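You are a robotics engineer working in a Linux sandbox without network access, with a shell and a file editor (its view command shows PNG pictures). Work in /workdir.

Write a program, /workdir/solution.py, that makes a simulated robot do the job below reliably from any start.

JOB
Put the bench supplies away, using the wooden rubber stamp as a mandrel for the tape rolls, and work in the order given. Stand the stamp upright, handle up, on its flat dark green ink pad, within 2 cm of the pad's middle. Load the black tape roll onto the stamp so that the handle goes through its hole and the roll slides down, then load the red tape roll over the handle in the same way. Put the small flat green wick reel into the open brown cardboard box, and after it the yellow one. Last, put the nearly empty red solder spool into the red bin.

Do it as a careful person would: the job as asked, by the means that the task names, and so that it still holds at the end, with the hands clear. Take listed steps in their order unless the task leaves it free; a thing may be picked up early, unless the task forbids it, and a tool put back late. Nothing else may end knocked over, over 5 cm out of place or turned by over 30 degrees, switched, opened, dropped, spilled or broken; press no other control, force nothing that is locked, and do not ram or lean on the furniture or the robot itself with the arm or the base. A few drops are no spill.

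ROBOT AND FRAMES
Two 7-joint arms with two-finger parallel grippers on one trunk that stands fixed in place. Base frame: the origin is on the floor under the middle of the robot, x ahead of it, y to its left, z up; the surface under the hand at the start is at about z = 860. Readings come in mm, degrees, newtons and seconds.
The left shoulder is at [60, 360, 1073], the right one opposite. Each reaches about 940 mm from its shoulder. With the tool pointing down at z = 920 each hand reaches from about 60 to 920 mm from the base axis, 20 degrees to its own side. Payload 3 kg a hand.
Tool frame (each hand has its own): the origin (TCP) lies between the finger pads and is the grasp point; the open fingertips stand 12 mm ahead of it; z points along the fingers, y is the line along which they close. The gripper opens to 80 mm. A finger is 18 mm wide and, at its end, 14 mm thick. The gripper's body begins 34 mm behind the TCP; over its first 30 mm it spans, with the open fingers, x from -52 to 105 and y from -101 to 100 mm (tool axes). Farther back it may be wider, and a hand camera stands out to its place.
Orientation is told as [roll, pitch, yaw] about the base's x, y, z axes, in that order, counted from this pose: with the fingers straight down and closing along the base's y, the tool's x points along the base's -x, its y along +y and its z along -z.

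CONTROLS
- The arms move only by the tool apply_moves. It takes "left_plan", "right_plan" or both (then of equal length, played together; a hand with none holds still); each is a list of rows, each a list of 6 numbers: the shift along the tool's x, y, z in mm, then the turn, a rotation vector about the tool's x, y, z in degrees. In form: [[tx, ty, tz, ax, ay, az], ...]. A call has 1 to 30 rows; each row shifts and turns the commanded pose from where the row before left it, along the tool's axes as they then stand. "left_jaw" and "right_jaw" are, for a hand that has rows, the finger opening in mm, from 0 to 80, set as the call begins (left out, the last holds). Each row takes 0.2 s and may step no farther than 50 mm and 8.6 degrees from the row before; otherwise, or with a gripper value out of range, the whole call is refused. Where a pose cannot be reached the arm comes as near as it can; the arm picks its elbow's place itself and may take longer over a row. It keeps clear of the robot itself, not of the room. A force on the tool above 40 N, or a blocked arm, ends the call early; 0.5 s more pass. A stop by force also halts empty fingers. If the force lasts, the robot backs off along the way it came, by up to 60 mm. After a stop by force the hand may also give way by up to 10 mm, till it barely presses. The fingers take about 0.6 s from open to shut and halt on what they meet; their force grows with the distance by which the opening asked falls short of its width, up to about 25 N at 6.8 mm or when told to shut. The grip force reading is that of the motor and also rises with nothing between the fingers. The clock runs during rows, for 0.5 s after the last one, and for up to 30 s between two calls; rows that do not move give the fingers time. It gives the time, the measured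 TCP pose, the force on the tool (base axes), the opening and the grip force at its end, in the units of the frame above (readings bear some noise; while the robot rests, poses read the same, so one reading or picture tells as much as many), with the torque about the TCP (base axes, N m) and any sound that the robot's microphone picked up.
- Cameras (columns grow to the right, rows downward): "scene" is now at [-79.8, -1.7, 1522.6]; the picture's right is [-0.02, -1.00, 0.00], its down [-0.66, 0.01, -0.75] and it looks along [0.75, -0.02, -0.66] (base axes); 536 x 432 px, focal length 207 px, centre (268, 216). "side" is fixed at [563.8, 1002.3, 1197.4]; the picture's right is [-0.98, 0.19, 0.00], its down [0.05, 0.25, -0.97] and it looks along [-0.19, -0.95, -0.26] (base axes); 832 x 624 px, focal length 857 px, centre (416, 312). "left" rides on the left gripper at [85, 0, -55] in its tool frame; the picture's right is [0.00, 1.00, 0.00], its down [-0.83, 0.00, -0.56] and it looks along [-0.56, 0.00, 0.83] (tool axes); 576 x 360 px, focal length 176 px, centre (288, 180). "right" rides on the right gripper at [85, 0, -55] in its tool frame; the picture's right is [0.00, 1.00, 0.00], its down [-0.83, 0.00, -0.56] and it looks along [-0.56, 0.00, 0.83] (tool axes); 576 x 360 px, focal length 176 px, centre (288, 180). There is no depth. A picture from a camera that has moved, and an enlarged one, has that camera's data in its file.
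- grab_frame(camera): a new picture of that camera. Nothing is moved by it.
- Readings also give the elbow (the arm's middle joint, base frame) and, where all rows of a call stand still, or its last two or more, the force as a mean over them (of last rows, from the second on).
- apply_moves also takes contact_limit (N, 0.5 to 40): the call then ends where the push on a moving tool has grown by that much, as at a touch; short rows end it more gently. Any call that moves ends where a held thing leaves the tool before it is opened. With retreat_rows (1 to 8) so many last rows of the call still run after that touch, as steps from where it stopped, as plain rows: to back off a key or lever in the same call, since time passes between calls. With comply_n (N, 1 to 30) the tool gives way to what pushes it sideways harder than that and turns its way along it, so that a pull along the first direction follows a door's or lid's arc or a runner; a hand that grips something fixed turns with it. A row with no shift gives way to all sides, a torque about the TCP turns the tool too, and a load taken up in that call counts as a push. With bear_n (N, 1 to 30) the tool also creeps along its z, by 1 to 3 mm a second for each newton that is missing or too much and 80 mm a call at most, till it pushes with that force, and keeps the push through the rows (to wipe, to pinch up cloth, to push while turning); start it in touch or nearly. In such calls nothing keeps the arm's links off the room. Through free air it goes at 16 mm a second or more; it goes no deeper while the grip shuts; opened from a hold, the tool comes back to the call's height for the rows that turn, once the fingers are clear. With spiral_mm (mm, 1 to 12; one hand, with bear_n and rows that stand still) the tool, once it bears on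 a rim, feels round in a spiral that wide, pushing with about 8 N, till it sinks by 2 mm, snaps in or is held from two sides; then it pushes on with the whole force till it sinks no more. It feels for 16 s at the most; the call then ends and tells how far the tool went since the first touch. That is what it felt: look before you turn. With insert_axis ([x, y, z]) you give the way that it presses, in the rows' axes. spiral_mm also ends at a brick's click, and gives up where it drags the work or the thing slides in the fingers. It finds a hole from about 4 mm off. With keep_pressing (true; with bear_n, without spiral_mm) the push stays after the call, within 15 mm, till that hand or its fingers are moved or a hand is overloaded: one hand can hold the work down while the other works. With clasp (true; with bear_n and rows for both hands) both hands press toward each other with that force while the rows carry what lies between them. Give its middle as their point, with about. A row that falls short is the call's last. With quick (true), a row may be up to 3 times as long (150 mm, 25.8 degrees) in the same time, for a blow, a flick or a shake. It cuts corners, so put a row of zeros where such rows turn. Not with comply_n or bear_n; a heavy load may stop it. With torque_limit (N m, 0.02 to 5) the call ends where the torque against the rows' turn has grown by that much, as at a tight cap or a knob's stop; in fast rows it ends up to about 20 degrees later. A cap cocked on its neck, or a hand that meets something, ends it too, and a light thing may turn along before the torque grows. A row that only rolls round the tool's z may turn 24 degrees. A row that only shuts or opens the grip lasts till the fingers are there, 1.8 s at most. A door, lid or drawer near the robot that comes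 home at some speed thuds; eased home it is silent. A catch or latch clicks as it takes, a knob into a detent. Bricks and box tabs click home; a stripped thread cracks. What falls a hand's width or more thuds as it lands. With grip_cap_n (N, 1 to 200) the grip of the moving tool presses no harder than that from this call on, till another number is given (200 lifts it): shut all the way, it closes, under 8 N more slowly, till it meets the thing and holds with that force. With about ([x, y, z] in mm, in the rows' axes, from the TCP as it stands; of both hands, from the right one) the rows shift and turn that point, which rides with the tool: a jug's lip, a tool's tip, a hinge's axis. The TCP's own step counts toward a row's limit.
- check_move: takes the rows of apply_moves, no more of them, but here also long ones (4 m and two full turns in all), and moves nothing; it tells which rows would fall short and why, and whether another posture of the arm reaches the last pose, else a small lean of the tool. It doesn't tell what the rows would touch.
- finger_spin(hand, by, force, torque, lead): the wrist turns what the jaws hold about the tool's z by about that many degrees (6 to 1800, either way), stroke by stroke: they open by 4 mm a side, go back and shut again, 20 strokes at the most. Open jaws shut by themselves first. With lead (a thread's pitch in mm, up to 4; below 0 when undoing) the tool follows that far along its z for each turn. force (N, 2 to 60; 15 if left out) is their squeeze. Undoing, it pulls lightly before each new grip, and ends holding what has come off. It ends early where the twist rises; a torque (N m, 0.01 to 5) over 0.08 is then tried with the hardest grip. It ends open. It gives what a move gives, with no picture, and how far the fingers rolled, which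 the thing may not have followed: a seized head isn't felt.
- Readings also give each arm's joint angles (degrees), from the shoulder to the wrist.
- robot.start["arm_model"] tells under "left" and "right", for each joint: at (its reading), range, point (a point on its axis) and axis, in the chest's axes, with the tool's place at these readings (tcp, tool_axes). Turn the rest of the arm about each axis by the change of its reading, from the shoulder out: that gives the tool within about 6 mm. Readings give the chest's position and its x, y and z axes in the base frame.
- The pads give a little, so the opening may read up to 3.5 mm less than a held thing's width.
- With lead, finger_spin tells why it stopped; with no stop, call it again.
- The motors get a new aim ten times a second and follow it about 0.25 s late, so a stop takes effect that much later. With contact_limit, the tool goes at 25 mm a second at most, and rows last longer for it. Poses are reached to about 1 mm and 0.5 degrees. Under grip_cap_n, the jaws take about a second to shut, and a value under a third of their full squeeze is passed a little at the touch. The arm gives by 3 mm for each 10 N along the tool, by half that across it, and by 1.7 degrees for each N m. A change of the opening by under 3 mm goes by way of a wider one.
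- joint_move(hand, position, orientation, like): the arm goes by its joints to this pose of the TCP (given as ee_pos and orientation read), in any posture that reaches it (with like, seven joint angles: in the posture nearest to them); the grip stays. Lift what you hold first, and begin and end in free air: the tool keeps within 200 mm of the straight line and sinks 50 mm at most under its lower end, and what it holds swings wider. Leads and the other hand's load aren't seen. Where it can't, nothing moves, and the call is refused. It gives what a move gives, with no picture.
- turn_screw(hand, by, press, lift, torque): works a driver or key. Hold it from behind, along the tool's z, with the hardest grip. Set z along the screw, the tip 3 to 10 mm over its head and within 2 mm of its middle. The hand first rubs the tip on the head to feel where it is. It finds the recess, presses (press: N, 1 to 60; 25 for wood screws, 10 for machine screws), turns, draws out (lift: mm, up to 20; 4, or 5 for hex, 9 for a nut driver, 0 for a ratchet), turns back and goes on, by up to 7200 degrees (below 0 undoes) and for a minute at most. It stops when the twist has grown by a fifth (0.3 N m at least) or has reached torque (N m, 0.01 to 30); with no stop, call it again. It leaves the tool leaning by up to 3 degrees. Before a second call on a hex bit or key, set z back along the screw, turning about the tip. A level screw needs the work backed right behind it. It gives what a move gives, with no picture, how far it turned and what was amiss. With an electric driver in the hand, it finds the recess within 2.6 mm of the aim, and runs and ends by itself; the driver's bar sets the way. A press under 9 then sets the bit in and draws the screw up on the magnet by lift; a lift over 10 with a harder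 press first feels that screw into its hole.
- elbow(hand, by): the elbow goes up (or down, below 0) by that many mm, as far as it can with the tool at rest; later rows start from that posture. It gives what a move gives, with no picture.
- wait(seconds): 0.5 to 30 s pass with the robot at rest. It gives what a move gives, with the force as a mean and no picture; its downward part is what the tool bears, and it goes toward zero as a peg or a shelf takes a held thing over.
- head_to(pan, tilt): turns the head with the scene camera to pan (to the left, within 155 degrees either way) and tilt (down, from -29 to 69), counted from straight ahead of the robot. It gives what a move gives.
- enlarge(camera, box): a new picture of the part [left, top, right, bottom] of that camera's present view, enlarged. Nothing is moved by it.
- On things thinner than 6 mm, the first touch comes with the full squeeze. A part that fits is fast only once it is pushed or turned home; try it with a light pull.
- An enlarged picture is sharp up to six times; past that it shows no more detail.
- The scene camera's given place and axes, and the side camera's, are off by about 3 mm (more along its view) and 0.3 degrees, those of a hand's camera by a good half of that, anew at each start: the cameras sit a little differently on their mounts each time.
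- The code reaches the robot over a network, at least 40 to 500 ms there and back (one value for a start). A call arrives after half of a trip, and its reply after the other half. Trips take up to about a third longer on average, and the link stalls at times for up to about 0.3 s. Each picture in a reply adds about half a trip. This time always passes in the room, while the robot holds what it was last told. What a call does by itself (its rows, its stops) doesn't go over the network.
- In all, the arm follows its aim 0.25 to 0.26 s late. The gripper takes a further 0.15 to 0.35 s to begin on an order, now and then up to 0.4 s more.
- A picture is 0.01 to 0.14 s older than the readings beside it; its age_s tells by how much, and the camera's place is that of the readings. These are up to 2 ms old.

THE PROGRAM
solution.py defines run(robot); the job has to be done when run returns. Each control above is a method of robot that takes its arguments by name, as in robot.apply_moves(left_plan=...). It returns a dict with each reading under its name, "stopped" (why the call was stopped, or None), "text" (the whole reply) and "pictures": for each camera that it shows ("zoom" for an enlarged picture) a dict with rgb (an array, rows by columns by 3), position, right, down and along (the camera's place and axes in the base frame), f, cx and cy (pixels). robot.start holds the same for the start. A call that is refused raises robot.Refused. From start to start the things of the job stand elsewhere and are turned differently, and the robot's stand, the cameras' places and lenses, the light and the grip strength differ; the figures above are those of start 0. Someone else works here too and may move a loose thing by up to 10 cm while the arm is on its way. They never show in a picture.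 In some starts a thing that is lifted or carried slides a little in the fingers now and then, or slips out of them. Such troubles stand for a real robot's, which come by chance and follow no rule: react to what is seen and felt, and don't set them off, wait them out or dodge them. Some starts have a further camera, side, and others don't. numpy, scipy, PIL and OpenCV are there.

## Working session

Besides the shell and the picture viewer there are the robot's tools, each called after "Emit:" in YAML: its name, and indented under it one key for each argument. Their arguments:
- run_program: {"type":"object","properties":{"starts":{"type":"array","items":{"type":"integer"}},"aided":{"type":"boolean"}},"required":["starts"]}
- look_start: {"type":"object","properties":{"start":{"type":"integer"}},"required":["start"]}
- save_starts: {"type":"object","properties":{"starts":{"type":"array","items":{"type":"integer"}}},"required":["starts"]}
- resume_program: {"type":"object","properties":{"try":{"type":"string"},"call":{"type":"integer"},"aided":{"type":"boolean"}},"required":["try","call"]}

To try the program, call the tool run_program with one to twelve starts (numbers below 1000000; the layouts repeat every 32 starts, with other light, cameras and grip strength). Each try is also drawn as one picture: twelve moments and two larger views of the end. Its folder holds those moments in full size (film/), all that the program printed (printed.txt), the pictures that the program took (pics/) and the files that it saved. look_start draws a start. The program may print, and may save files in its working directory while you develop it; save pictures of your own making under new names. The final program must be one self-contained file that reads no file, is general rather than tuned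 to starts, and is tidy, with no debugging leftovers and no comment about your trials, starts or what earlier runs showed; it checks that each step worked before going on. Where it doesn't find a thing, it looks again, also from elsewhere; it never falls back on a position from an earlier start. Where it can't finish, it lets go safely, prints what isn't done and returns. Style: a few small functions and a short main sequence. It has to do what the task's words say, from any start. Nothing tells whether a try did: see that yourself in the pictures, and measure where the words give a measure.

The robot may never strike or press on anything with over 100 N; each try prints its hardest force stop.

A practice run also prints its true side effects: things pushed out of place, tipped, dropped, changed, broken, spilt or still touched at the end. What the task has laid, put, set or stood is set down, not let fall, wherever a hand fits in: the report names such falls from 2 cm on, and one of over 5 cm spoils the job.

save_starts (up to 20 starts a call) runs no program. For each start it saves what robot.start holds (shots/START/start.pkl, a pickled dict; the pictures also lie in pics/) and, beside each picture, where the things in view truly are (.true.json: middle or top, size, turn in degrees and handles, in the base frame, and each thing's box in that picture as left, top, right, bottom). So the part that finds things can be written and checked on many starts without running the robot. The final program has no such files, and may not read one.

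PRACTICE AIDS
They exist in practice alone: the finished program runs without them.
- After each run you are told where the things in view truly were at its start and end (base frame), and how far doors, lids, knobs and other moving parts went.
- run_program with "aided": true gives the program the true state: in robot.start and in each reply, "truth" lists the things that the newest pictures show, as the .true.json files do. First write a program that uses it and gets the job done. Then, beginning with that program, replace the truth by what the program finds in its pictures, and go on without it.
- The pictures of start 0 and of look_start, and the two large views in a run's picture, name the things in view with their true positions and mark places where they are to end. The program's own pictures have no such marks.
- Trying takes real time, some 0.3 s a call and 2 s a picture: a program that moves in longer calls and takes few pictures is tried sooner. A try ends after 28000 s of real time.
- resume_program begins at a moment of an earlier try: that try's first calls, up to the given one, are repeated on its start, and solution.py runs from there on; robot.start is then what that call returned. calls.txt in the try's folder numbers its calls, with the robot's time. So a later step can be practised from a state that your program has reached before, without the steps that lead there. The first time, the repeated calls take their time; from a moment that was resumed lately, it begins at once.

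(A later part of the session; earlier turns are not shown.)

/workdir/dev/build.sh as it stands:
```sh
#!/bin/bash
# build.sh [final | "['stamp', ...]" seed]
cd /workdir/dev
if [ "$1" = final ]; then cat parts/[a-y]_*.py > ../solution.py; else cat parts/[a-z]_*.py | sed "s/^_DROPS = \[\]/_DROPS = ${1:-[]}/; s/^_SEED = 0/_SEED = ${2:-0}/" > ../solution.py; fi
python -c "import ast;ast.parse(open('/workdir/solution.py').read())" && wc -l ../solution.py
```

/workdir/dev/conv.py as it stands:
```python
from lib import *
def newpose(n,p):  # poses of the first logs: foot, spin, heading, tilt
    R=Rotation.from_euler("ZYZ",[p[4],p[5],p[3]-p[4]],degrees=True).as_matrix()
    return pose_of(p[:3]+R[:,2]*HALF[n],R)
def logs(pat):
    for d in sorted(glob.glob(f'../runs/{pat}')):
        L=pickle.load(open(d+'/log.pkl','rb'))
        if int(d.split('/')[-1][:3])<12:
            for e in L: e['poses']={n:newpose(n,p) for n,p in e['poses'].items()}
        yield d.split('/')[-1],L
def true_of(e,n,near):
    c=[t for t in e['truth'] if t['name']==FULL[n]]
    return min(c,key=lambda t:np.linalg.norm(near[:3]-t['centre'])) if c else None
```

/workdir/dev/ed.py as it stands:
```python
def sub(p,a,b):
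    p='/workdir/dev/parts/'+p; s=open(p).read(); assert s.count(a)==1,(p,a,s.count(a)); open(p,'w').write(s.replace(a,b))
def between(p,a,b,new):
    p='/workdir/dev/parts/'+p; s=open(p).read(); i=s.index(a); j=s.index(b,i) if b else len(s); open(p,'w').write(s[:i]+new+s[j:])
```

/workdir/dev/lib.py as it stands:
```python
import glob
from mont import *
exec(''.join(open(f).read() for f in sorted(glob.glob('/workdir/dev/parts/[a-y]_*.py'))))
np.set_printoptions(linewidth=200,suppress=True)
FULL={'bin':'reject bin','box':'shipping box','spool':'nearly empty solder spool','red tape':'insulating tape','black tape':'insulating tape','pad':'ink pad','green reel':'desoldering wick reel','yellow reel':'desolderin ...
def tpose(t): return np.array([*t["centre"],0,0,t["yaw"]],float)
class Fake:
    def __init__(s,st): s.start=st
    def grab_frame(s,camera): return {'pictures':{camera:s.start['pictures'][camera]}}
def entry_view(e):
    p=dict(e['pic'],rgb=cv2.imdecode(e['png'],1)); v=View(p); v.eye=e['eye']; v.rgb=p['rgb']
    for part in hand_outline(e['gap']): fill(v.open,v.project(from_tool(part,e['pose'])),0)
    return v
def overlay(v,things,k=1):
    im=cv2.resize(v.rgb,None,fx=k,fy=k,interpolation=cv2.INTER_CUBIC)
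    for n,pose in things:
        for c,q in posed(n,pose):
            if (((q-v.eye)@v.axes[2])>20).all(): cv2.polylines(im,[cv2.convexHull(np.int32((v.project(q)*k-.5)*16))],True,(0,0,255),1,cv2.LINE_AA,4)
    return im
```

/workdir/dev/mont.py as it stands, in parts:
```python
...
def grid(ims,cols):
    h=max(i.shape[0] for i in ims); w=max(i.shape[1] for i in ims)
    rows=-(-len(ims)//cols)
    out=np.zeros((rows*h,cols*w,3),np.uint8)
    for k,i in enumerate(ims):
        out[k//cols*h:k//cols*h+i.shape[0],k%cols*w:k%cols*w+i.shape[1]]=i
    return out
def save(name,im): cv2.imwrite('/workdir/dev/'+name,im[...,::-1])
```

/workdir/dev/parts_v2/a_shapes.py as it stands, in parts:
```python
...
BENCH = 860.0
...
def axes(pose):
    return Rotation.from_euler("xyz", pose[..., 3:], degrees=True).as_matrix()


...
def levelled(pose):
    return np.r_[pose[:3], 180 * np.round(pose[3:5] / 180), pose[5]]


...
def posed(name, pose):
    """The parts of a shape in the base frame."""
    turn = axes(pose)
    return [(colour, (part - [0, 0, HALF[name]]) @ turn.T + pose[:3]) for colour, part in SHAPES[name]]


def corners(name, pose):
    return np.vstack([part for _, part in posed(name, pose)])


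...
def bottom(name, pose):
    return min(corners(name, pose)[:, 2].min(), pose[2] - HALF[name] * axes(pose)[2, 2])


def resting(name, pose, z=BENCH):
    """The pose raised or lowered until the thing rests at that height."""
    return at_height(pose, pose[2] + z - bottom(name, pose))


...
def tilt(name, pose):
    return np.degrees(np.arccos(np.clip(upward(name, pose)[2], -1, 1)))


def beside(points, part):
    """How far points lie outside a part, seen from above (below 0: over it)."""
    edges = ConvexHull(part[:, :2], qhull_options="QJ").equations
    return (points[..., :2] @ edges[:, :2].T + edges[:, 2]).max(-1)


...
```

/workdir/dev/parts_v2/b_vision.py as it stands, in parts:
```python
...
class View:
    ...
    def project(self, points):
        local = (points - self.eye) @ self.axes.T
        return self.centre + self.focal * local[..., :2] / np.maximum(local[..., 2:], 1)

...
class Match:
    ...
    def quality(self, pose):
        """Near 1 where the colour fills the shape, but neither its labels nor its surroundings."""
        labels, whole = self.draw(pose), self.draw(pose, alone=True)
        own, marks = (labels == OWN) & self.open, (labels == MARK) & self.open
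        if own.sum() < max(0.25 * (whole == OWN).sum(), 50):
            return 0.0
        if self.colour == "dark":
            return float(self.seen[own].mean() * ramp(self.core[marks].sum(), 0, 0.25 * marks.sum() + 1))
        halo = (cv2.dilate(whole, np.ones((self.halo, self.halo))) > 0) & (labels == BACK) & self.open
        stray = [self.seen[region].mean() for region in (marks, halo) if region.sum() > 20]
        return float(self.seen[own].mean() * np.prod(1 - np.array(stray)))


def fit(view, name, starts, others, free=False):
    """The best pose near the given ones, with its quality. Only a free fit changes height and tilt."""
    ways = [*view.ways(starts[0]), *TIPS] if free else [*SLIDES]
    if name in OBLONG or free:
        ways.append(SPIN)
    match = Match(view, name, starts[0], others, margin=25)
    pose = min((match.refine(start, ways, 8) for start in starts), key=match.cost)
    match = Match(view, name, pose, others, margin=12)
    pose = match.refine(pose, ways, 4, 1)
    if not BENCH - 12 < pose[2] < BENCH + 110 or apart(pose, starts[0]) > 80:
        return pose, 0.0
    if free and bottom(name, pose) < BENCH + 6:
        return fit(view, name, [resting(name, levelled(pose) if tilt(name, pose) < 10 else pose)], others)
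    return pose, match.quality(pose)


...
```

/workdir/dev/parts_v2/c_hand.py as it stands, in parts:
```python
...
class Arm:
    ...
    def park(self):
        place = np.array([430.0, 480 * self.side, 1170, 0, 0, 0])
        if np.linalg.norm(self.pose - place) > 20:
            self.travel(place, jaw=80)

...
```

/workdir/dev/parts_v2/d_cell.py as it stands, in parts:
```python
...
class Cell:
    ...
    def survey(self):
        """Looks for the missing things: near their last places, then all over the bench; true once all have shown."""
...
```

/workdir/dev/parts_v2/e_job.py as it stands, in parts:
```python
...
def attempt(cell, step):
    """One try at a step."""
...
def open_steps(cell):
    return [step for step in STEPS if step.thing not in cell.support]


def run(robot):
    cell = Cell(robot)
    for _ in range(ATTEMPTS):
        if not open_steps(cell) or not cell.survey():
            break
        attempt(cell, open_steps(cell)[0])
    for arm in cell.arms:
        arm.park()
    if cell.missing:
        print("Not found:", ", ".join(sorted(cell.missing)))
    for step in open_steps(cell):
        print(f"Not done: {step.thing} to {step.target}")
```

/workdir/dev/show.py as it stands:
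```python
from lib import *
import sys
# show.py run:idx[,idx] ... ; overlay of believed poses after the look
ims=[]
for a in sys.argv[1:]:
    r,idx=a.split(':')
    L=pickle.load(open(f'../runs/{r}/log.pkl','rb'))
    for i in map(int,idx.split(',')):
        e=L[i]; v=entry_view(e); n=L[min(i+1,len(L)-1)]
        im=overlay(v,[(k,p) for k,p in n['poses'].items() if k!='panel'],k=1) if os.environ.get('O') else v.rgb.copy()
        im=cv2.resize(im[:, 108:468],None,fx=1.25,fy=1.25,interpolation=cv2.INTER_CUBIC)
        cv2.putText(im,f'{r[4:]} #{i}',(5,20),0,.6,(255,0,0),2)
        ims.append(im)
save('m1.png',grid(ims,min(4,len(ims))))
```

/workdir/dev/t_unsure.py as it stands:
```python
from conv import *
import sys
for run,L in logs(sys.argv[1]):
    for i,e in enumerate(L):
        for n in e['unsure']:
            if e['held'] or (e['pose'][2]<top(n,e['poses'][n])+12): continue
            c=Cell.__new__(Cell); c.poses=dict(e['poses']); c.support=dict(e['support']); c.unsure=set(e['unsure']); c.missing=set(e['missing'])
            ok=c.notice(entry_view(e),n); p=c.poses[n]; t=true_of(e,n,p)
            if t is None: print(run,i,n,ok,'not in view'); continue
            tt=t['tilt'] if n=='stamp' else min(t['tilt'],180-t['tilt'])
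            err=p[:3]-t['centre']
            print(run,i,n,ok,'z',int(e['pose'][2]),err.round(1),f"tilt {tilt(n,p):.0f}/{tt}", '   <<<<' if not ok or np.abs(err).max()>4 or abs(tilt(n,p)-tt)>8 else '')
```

```bash
cd /workdir/dev; python - <<'E'
from ed import *
sub('b_vision.py','''    if free and bottom(name, pose) < BENCH + 6:
        return fit(view, name, [resting(name, levelled(pose) if tilt(name, pose) < 10 else pose)], others)
    return pose, match.quality(pose)
''','''    quality = match.quality(pose)
    if free:  # what has nothing else to lie on lies on the bench
        low, low_quality = fit(view, name, [resting(name, levelled(pose) if tilt(name, pose) < 30 else pose)], others)
        alone = all(beside(corners(name, low), part).min() > 2 for _, part in others)
        if low_quality > quality - 0.15 and (alone or pose[2] < low[2] + 3):
            return low, low_quality
    return pose, quality
''')
sub('b_vision.py','''        if self.colour == "dark":
            return''','''        if self.colour == "dark" and marks.sum() > 0.15 * own.sum():
            return''')
E
python t_unsure.py '015_*' > o2.txt; grep -c . o2.txt; grep '<<<\|not in' o2.txt | grep -v start15; grep start15 o2.txt | cut -c1-100 | head -30
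```

```text
118
015_start16 23 black tape True z 914 [-0.5 -7.3 -6.5] tilt 0/13    <<<<
015_start16 24 black tape True z 914 [-0.6 -7.4 -6.5] tilt 0/13    <<<<
015_start16 28 stamp True z 1030 [ 13.3  -1.6 -25.7] tilt 83/100    <<<<
015_start16 29 stamp True z 1000 [-0.3  0.8  5.1] tilt 88/100    <<<<
015_start16 30 stamp True z 1000 [-0.3  0.8  4.4] tilt 90/100    <<<<
015_start16 31 stamp True z 925 [-1.3  1.3  4.8] tilt 90/100    <<<<
015_start16 33 stamp True z 1029 [-3.4  0.3 10. ] tilt 85/85    <<<<
015_start16 34 stamp True z 999 [-1.7  2.  12.1] tilt 84/85    <<<<
015_start16 35 stamp True z 1030 [-1.9  0.2  5.8] tilt 87/85    <<<<
015_start16 36 stamp True z 1000 [-0.6  1.2  5.3] tilt 88/85    <<<<
015_start16 37 stamp True z 1029 [-1.  -0.1  4.5] tilt 87/85    <<<<
015_start18 18 black tape True z 1029 [-1.4  3.5  2.2] tilt 79/90    <<<<
015_start18 19 black tape True z 998 [-114.9 -258.1  -28.4] tilt 41/90    <<<<
015_start18 24 black tape False z 1007 [-0.3  0.   1.1] tilt 89/90    <<<<
015_start18 26 black tape False z 1004 [-0.7 -0.3  0.9] tilt 90/90    <<<<
015_start18 28 black tape False z 1006 [-0.1  0.   1. ] tilt 90/90    <<<<
015_start18 30 black tape False z 1006 [-0.4 -0.3  0.9] tilt 90/90    <<<<
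015_start18 32 black tape False z 1006 [-0.4 -0.   0.9] tilt 90/90    <<<<
015_start18 36 black tape False z 1007 [-0.7 -0.   1. ] tilt 90/90    <<<<
015_start18 40 black tape False z 1005 [-0.8 -0.3  1. ] tilt 90/90    <<<<
015_start18 42 black tape True z 1006 [-2.   2.3  2. ] tilt 82/90    <<<<
015_start18 44 black tape True z 1003 [-2.1  3.   2. ] tilt 81/90    <<<<
015_start18 46 black tape False z 1005 [-0.8 -0.4  1. ] tilt 89/90    <<<<
015_start18 47 black tape True z 1000 [-105.2 -213.8   -1.9] tilt 43/90    <<<<
015_start18 48 black tape False z 1004 [-0.9 -0.3  1. ] tilt 90/90    <<<<
015_start18 50 black tape False z 1005 [-0.5  0.   1. ] tilt 90/90    <<<<
015_start18 52 black tape False z 1006 [-0.4 -0.4  0.9] tilt 90/90    <<<<
015_start15 14 black tape True z 1030 [-0.1 -0.4  0.5] tilt 0/0 
015_start15 15 black tape True z 999 [-0.5 -0.1  0.5] tilt 0/0 
015_start15 16 black tape True z 903 [-0.5  0.3  0.5] tilt 0/0 
015_start15 18 black tape False z 1029 [106.5 125.1   0.5] tilt 0/0    <<<<
015_start15 19 black tape False z 1169 [106.5 125.1   0.5] tilt 0/0    <<<<
015_start15 20 black tape False z 1169 [106.5 125.1   0.5] tilt 0/0    <<<<
015_start15 21 black tape False z 1170 [106.5 125.1   0.5] tilt 0/0    <<<<
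015_start15 22 black tape False z 1168 [106.5 125.1   0.5] tilt 0/0    <<<<
015_start15 23 black tape False z 1101 [106.5 125.1   0.5] tilt 0/0    <<<<
015_start15 24 black tape False z 1102 [106.5 125.1   0.5] tilt 0/0    <<<<
015_start15 25 black tape False z 1098 [106.5 125.1   0.5] tilt 0/0    <<<<
015_start15 26 black tape False z 1098 [106.5 125.1   0.5] tilt 0/0    <<<<
015_start15 27 black tape False z 1061 [106.5 125.1   0.5] tilt 0/0    <<<<
015_start15 28 black tape False z 1059 [106.5 125.1   0.5] tilt 0/0    <<<<
015_start15 29 black tape False z 1061 [106.5 125.1   0.5] tilt 0/0    <<<<
015_start15 30 black tape False z 1060 [106.5 125.1   0.5] tilt 0/0    <<<<
```

```bash
cd /workdir/dev; python show.py 015_start18:18,19,24,25 015_start16:28,29,33,34
```

```text
(no output)
```

View /workdir/dev/m1.png

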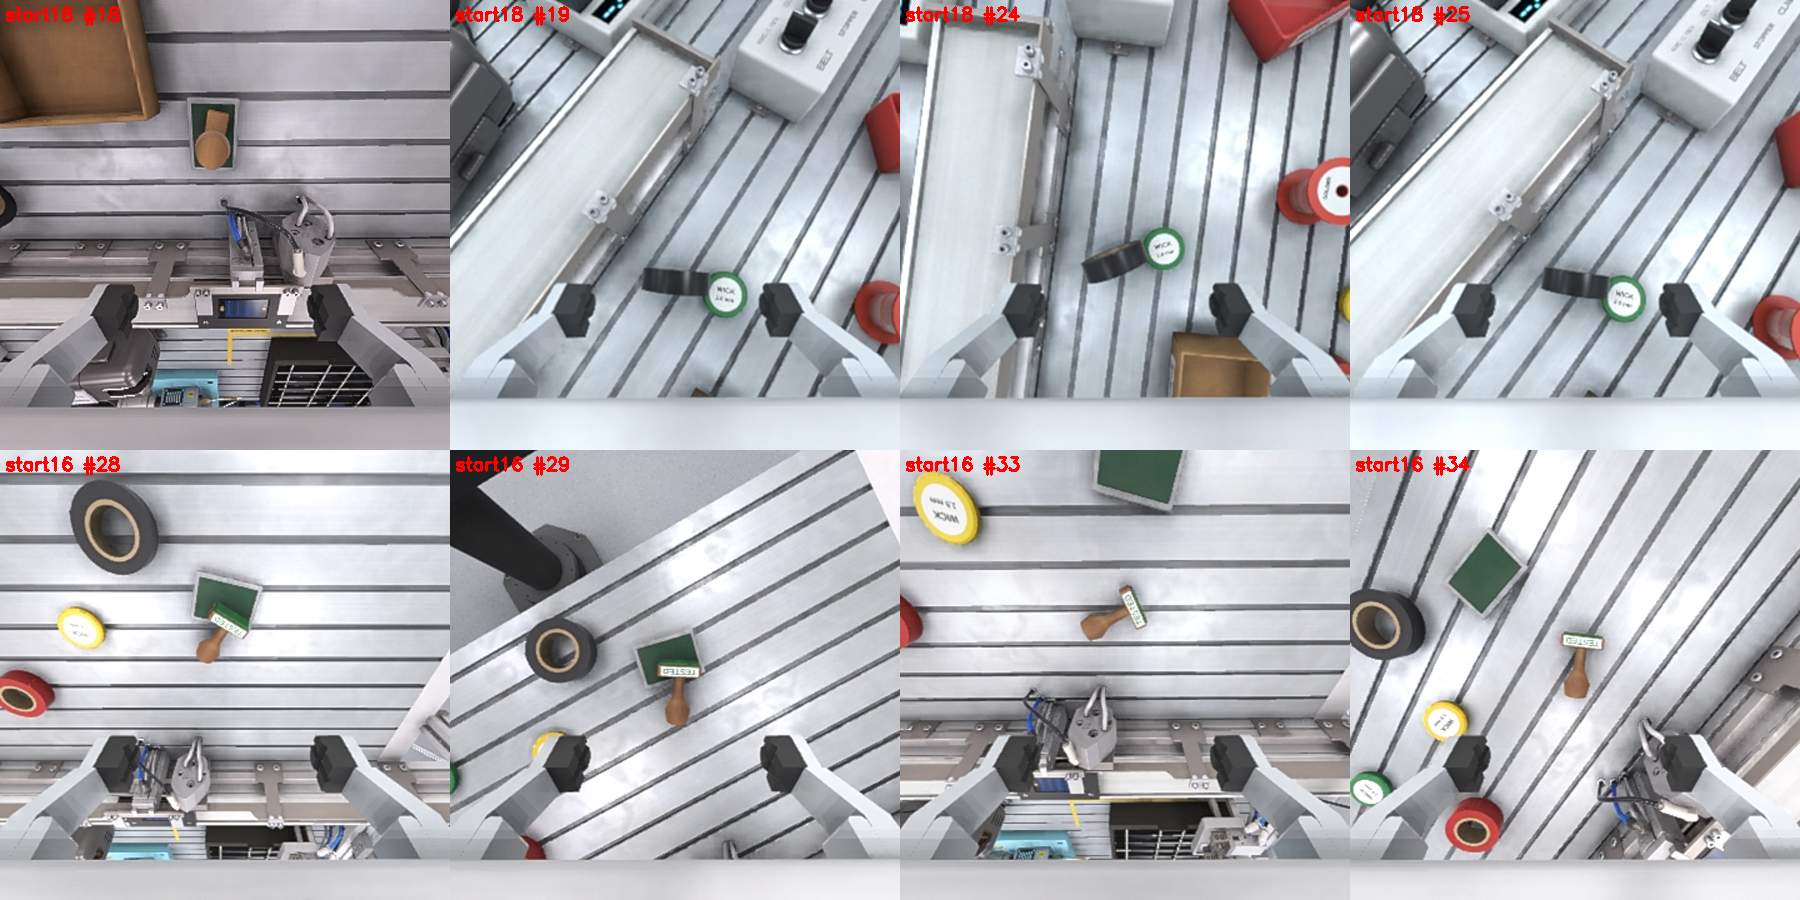

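```bash
cd /workdir/dev; cat > t3.py <<'E'
from conv import *
L=dict(logs('015_start16'))['015_start16']
ims=[]
for i in (28,29,33,34):
    e=L[i]; v=entry_view(e); n='stamp'
    others=[x for k,q in e['poses'].items() if k!=n for x in posed(k,q)]
    p0=L[i+1]['poses'][n]; t=true_of(e,n,p0); print(i,t)
    for free in (True,False):
        p,q=fit(v,n,[p0 if free else resting(n,p0)],others,free); print('  ',free,p.round(1),round(q,2),tilt(n,p).round(),bottom(n,p).round(1))
        im=overlay(v,[(n,p)],k=6); c=np.int32(v.project(p[:3])*6); ims.append(im[c[1]-220:c[1]+220,c[0]-220:c[0]+220])
save('m1.png',grid(ims,4))
E
python t3.py
```

```text
28 {'name': 'rubber stamp', 'centre': [627.0, 292.0, 876.0], 'size': [40.0, 26.0, 60.0], 'yaw': -122.0, 'tilt': 100, 'foot_top_z': [858.0, 894.0]}
   True [640.4 290.3 850.4  65.2  74.2  32.5] 0.92 83.0 825.9
   False [622.5 292.9 884.7  70.4  70.1  37.6] 0.76 83.0 860.0
29 {'name': 'rubber stamp', 'centre': [627.0, 292.0, 876.0], 'size': [40.0, 26.0, 60.0], 'yaw': -122.0, 'tilt': 100, 'foot_top_z': [858.0, 894.0]}
   True [626.6 292.8 880.9  60.9  87.4  28.6] 0.85 89.0 860.0
   False [626.7 292.5 881.1  32.2  87.6   0.1] 0.84 88.0 860.0
33 {'name': 'rubber stamp', 'centre': [709.0, 276.0, 871.0], 'size': [40.0, 26.0, 60.0], 'yaw': -155.0, 'tilt': 85, 'foot_top_z': [856.0, 887.0]}
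   True [705.6 276.4 880.9  83.5  33.6  22.7] 0.86 85.0 860.0
   False [705.7 276.1 881.   83.7  34.7  22.8] 0.85 85.0 860.0
34 {'name': 'rubber stamp', 'centre': [709.0, 276.0, 871.0], 'size': [40.0, 26.0, 60.0], 'yaw': -155.0, 'tilt': 85, 'foot_top_z': [856.0, 887.0]}
   True [706.9 278.7 883.   27.1  83.6 -37.3] 0.83 84.0 860.0
   False [707.1 278.3 883.1  34.2  83.2 -30.1] 0.83 84.0 860.0
```

View /workdir/dev/m1.png

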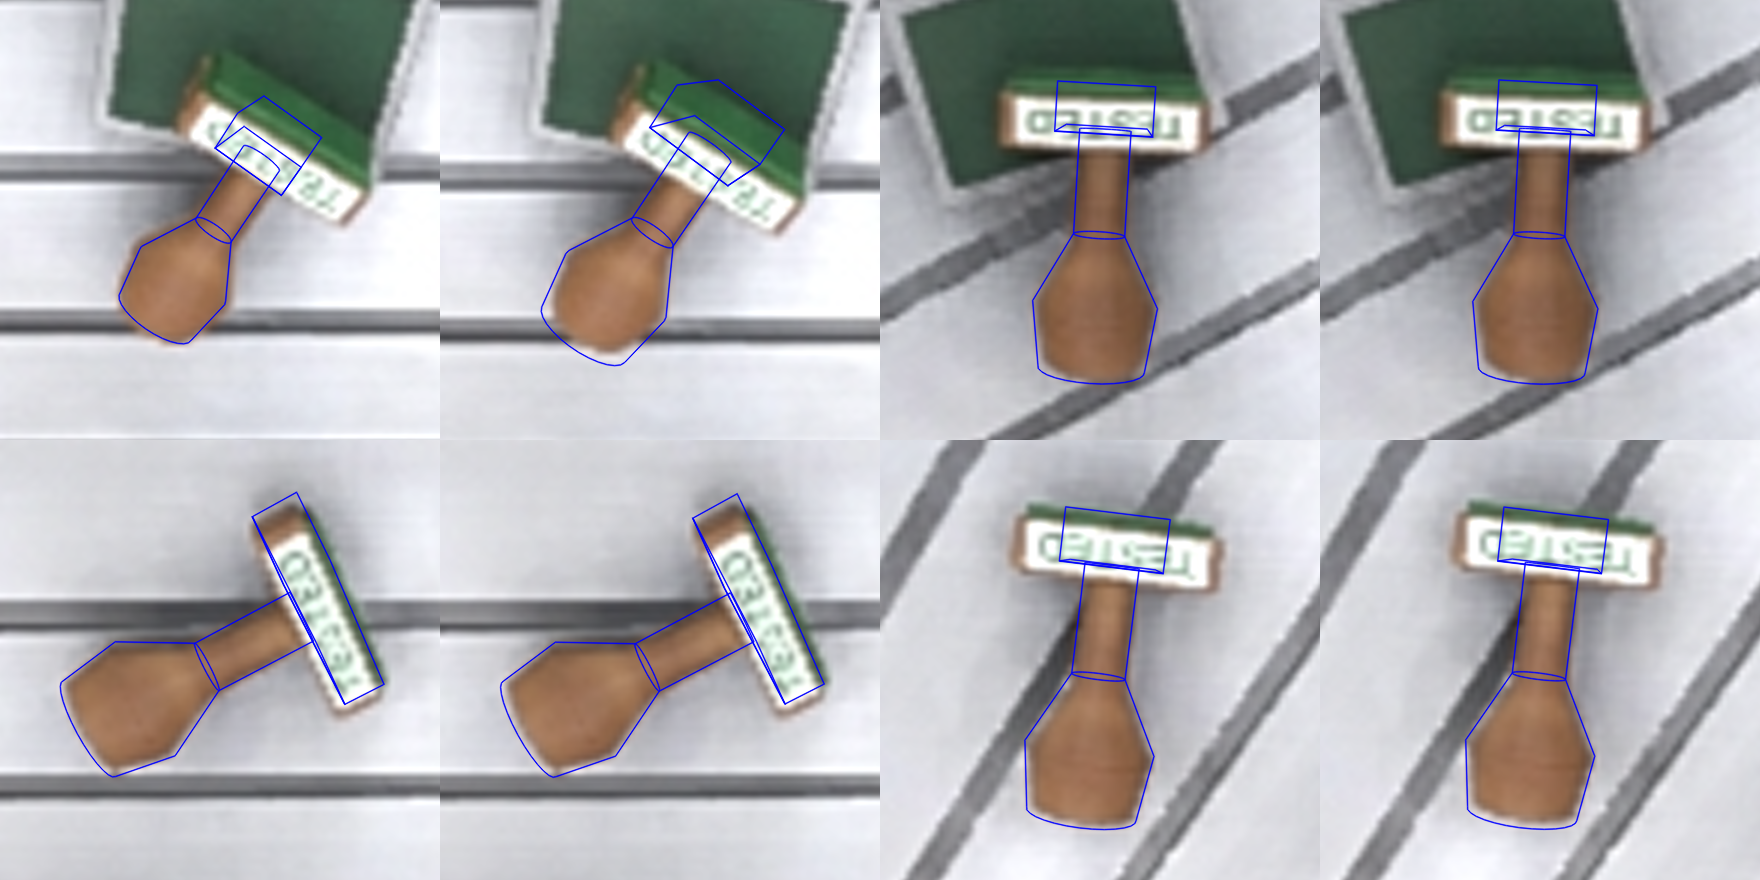

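```bash
cd /workdir/dev; python - <<'E'
from ed import *
sub('b_vision.py','''    if free:  # what has nothing else to lie on lies on the bench
        low, low_quality = fit(view, name, [resting(name, levelled(pose) if tilt(name, pose) < 30 else pose)], others)
        alone = all(beside(corners(name, low), part).min() > 2 for _, part in others)
        if low_quality > quality - 0.15 and (alone or pose[2] < low[2] + 3):
            return low, low_quality
''','''    if free:  # what has nothing else to lie on lies on the bench
        low, low_quality = fit(view, name, [settled(name, pose)], others)
        alone = all(beside(corners(name, low), part).min() > 2 for _, part in others)
        if pose[2] < low[2] + 3 or (alone and low_quality > quality - 0.15):
            return low, low_quality
''')
sub('b_vision.py','''        if self.colour == "dark" and marks.sum() > 0.15 * own.sum():
            return''','''        if self.colour == "dark":
            return''')
sub('a_shapes.py','''def beside(points, part):''','''def settled(name, pose):
    """The nearest way in which a thing can rest on the bench: level, or on its side."""
    x, y, _ = axes(pose)[:, 2]
    lying = np.r_[pose[:3], 88, 0, np.degrees(np.arctan2(x, -y))]
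    return resting(name, levelled(pose) if tilt(name, pose) < 45 else lying)


def beside(points, part):''')
E
python t_unsure.py '015_*' > o2.txt; grep -c . o2.txt; grep '<<<\|not in' o2.txt | grep -v 'start15\|start18.*False'; grep 'stamp' o2.txt
```

```text
118
015_start16 23 black tape True z 914 [-0.5 -7.3 -6.5] tilt 0/13    <<<<
015_start16 24 black tape True z 914 [-0.6 -7.4 -6.5] tilt 0/13    <<<<
015_start16 28 stamp True z 1030 [ 2.8 -0.6 -4.1] tilt 88/100    <<<<
015_start16 29 stamp True z 1000 [ 1.6 -0.3 -4.1] tilt 88/100    <<<<
015_start16 30 stamp True z 1000 [ 1.7 -0.3 -4.1] tilt 88/100    <<<<
015_start16 31 stamp True z 925 [ 1.6  0.1 -4.1] tilt 88/100    <<<<
015_start16 28 stamp True z 1030 [ 2.8 -0.6 -4.1] tilt 88/100    <<<<
015_start16 29 stamp True z 1000 [ 1.6 -0.3 -4.1] tilt 88/100    <<<<
015_start16 30 stamp True z 1000 [ 1.7 -0.3 -4.1] tilt 88/100    <<<<
015_start16 31 stamp True z 925 [ 1.6  0.1 -4.1] tilt 88/100    <<<<
015_start16 33 stamp True z 1029 [-0.1 -0.3  0.9] tilt 88/85 
015_start16 34 stamp True z 999 [-0.1 -0.1  0.9] tilt 88/85 
015_start16 35 stamp True z 1030 [-0.1 -0.   0.9] tilt 88/85 
015_start16 36 stamp True z 1000 [-0.1  0.3  0.9] tilt 88/85 
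015_start16 37 stamp True z 1029 [ 0.1 -0.   0.9] tilt 88/85 
015_start16 38 stamp True z 1000 [ 0.4 -0.1  0.9] tilt 88/85 
015_start16 39 stamp True z 1029 [ 0.1 -0.2  0.9] tilt 88/85 
015_start16 40 stamp True z 1000 [-0.  -0.5  0.9] tilt 88/85 
015_start16 41 stamp True z 1029 [-0.2 -0.1  0.9] tilt 88/85 
015_start16 42 stamp True z 1000 [ 0.  -0.1  0.9] tilt 88/85 
015_start16 43 stamp True z 1029 [ 0.1 -0.4  0.9] tilt 88/85 
015_start16 44 stamp True z 1000 [-0.1  0.6  0.9] tilt 88/85 
015_start16 45 stamp True z 1029 [-0.2 -0.2  0.9] tilt 88/85 
015_start16 46 stamp True z 1000 [0.  0.2 0.9] tilt 88/85 
015_start16 47 stamp True z 1029 [-0.2  0.   0.9] tilt 88/85 
015_start16 48 stamp True z 999 [-0.1  0.2  0.9] tilt 88/85 
015_start16 49 stamp True z 1030 [-0.2  0.2  0.9] tilt 88/85 
015_start16 50 stamp True z 999 [ 0.1 -0.2  0.9] tilt 88/85 
015_start16 51 stamp True z 1030 [ 0.3 -0.3  0.9] tilt 88/85 
015_start16 52 stamp True z 999 [ 0.2 -0.3  0.9] tilt 88/85 
015_start16 53 stamp True z 1029 [-0.1 -0.4  0.9] tilt 88/85 
015_start16 54 stamp True z 1000 [ 0.6 -0.8  0.9] tilt 88/85 
015_start16 55 stamp True z 1029 [-0.5 -0.4  0.9] tilt 88/85 
015_start16 56 stamp True z 1000 [-0.  -0.3  0.9] tilt 88/85 
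015_start16 57 stamp True z 1029 [ 0.  -0.1  0.9] tilt 88/85 
015_start16 58 stamp True z 1001 [ 0.3 -0.5  0.9] tilt 88/85 
015_start16 59 stamp True z 1029 [0.1 0.1 0.9] tilt 88/85 
015_start16 60 stamp True z 1000 [ 0.4 -0.6  0.9] tilt 88/85 
015_start16 61 stamp True z 1029 [ 0.1 -0.4  0.9] tilt 88/85 
015_start16 62 stamp True z 999 [ 0.1 -0.6  0.9] tilt 88/85 
015_start16 63 stamp True z 1030 [-0.1  0.1  0.9] tilt 88/85 
015_start16 64 stamp True z 1000 [ 0.3 -0.1  0.9] tilt 88/85 
```

```bash
cd /workdir/dev; diff -r parts_v2 parts; sed -n 150,200p <(grep -v "plan_grasp" ../runs/015_start16/printed.txt | grep -v '^$' | cut -c1-190)
```

```text
diff -r parts_v2/a_shapes.py parts/a_shapes.py
160a161,167
> def settled(name, pose):
>     """The nearest way in which a thing can rest on the bench: level, or on its side."""
>     x, y, _ = axes(pose)[:, 2]
>     lying = np.r_[pose[:3], 88, 0, np.degrees(np.arctan2(x, -y))]
>     return resting(name, levelled(pose) if tilt(name, pose) < 45 else lying)
> 
> 
diff -r parts_v2/b_vision.py parts/b_vision.py
136,138c136,142
<     if free and bottom(name, pose) < BENCH + 6:
<         return fit(view, name, [resting(name, levelled(pose) if tilt(name, pose) < 10 else pose)], others)
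<     return pose, match.quality(pose)
---
>     quality = match.quality(pose)
>     if free:  # what has nothing else to lie on lies on the bench
>         low, low_quality = fit(view, name, [settled(name, pose)], others)
>         alone = all(beside(corners(name, low), part).min() > 2 for _, part in others)
>         if pose[2] < low[2] + 3 or (alone and low_quality > quality - 0.15):
>             return low, low_quality
>     return pose, quality
 121.9      look #21 left mount [ 1.7  0.  -2.1] n=7 call 67
 121.9      notice black tape True q 0.88 [593.3 250.9 874.8   4.   -9.3  41.3] ERR [ 1.3 -2.1 -1.2] tilt 10/167
 123.7      move l [592.7 249.7 914.6   0.    0.  -68.7] err [ 0.6 -0.6  0.2  0.1  0.2  0.3] gap 79.7 F [-0.2, 1.3, -0.8] {'jaw': 80} 
 125.5      move l [592.7 249.7 882.2   0.    0.  -68.7] err [-0.2  0.3 13.9  0.2  0.2  0.3] gap 79.7 F [0.4, 0.6, -1.2] {'step': 5, 'contact_limit': 6} STOP stopped in row 6 (left hand): th
 125.5    pick RESULT False ['black tape']
 125.5  attempt RESULT None ['black tape']
 125.5  > attempt ['black tape']
 125.5    > pick ['black tape']
 128.2      move l [ 592.5  250.  1000.     0.2    0.2  -68.4] err [ 0.4  0.8 -0.8  0.  -0.1 -0.5] gap 79.7 F [-0.1, 0.8, 0.3] {'step': 20} 
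 130.0      move l [ 592.7  249.7 1000.     0.     0.  -112.7] err [-0.9 -0.4  1.1  0.2  0.2  0.1] gap 79.7 F [-0.1, 0.3, 0.1] {'jaw': 80} 
 130.0      look #22 left mount [ 1.7  0.  -2.1] n=7 call 72
 130.0      notice black tape True q 0.87 [593.8 252.7 874.9   2.4 -10.   56.6] ERR [ 0.8 -0.3 -1.1] tilt 10/167
 132.4      move l [ 593.4  251.4  914.8    0.     0.  -108.5] err [ 0.4  0.  -0.3 -0.3 -0.5  0.2] gap 79.7 F [0.4, 1.1, 0.1] {'jaw': 80} 
 132.4      look #23 left mount [ 1.7  0.  -2.1] n=7 call 74
 132.4      notice black tape True q 0.80 [592.5 245.7 869.5   0.    0.   63.1] ERR [-0.5 -7.3 -6.5] tilt 0/167
 132.4      look #24 left mount [ 1.7  0.  -2.1] n=7 call 75
 132.4      notice black tape True q 0.80 [592.4 245.6 869.5   0.    0.   59.7] ERR [-0.6 -7.4 -6.5] tilt 0/167
 135.5      move l [ 592.4  245.6  904.     0.     0.  -117.1] err [ 0.3  0.1 -0.3  0.   0.1 -0.2] gap 79.7 F [0.0, -0.1, -1.2] {'jaw': 80} 
 137.3      move l [ 592.4  245.6  877.     0.     0.  -117.1] err [-0.3 -0.4  0.6  0.   0.1 -0.2] gap 79.7 F [0.1, -0.3, -0.5] {'step': 5, 'contact_limit': 6} 
 137.3      look #25 left mount [ 1.7  0.  -2.1] n=7 call 78
 137.3      notice black tape True q 0.87 [592.7 252.3 875.8   1.6 -12.   71.9] ERR [-0.3 -0.7 -0.2] tilt 12/167
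 137.3      look #26 left mount [ 1.7  0.  -2.1] n=7 call 79
 137.3      notice black tape True q 0.87 [592.8 252.3 875.8   0.7 -12.2  75.7] ERR [-0.2 -0.7 -0.2] tilt 12/167
 140.9      move l [ 592.1  245.2  877.6    0.     0.1 -117.3] err [-0.2  0.  -0.4  0.   0.   0. ] gap 60.5 F [-0.6, 1.0, -0.5] {'jaw': 0, 'grip_cap_n': 200} 
 140.9    pick RESULT True ['black tape']
 140.9    > deliver ['black tape']
 142.9      move l [ 591.9  245.2  962.5    0.     0.1 -117.3] err [ 0.2  0.1 -0.1  0.   0.  -0. ] gap 60.5 F [0.1, 0.1, -0.9] {'step': 15} 
 143.9      move l [ 573.5  254.   962.5    0.     0.1 -115.4] err [ 0.4  0.5 -0.3 -0.1 -0.   0. ] gap 60.5 F [0.5, -0.6, -0.2] {'step': 30} 
 143.9      look #27 left mount [ 1.7  0.  -2.1] n=7 call 83
 143.9      notice_held black tape True q 0.96 off [4.8 0.  2.7] pitch -11.0 ERR [-1.  -2.1 -1.5] tilt 11/167
 143.9      notice stamp False q 0.52 [595.2 299.7 900.5   0.   -0.   52.3] ERR [-31.8   7.7  24.5] tilt 0/100
 143.9      lose NOTE stamp
 143.9    deliver RESULT False ['black tape']
 143.9    > put_aside []
 146.3      move l [536.5 204.  950.9   0.  -11.  -94.7] err [ 0.  -0.7  0.4  0.1 -0.   0.1] gap 60.3 F [-0.6, 0.7, -0.7] {'step': 30} 
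 146.3      > set_down []
 147.1        move l [536.5 204.  951.3   0.  -11.  -94.6] err [ 0.2 -0.6 -0.1  0.1 -0.   0. ] gap 60.3 F [-0.6, 0.0, -0.8] {} 
 151.3        move l [536.5 204.  880.1   0.  -11.  -94.6] err [ 0.3  0.7 -1.   0.1 -0.  -0. ] gap 60.3 F [0.0, -0.3, -1.4] {'step': 4, 'contact_limit': 3} 
 153.7        move l [536.5 204.  861.1   0.  -11.  -94.6] err [-0.1  0.8 12.7  0.1 -0.   0. ] gap 60.3 F [0.6, -0.3, -0.2] {'step': 1, 'contact_limit': 2} STOP stopped in row 9 (left hand):
 155.1        move l [536.4 204.8 873.8   0.1 -11.  -94.6] err [ 0.   0.   0.2 -0.4  0.1  0. ] gap 69.4 F [-0.6, -0.6, 0.4] {'jaw': 69} 
 155.1      set_down RESULT True []
 155.1    put_aside RESULT None []
 155.1  attempt RESULT None ['black tape']
 155.1  > survey ['stamp']
 157.1  move l [ 536.4  204.8 1000.    -0.3  -10.9  -94.6] err [ 0.2  0.2 -0.8  0.  -0.1  0.1] gap 69.5 F [-0.5, -0.8, -0.1] {'step': 20} 
 160.3  move l [ 615.2  299.7 1030.     0.     0.     0. ] err [-1.1 -0.1  0.9 -0.1 -0.3  0.2] gap 79.9 F [0.0, 0.0, 0.7] {'jaw': 80} 
 160.3  look #28 left mount [ 1.7  0.  -2.1] n=7 call 91
 160.3  search stamp q 0.00
 160.3  notice stamp True q 0.00 [623.1 293.  884.7  70.4  70.1  36.3] ERR [-3.9  1.   8.7] tilt 83/100
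 160.3  survey RESULT True
 160.3  > attempt ['stamp']
```

```bash
cd /workdir/dev; python - <<'E'
from ed import *
sub('e_job.py','''        if not open_steps(cell) or not cell.survey():
            break
        attempt(cell, open_steps(cell)[0])
    for arm in cell.arms:
        arm.park()
    if cell.missing:
        print("Not found:", ", ".join(sorted(cell.missing)))
''','''        if not open_steps(cell):
            break
        if not cell.survey():
            print("Not found:", ", ".join(sorted(cell.missing)))
            break
        attempt(cell, open_steps(cell)[0])
    for arm in cell.arms:
        arm.park()
''')
E
./build.sh
```

```text
1055 ../solution.py
```

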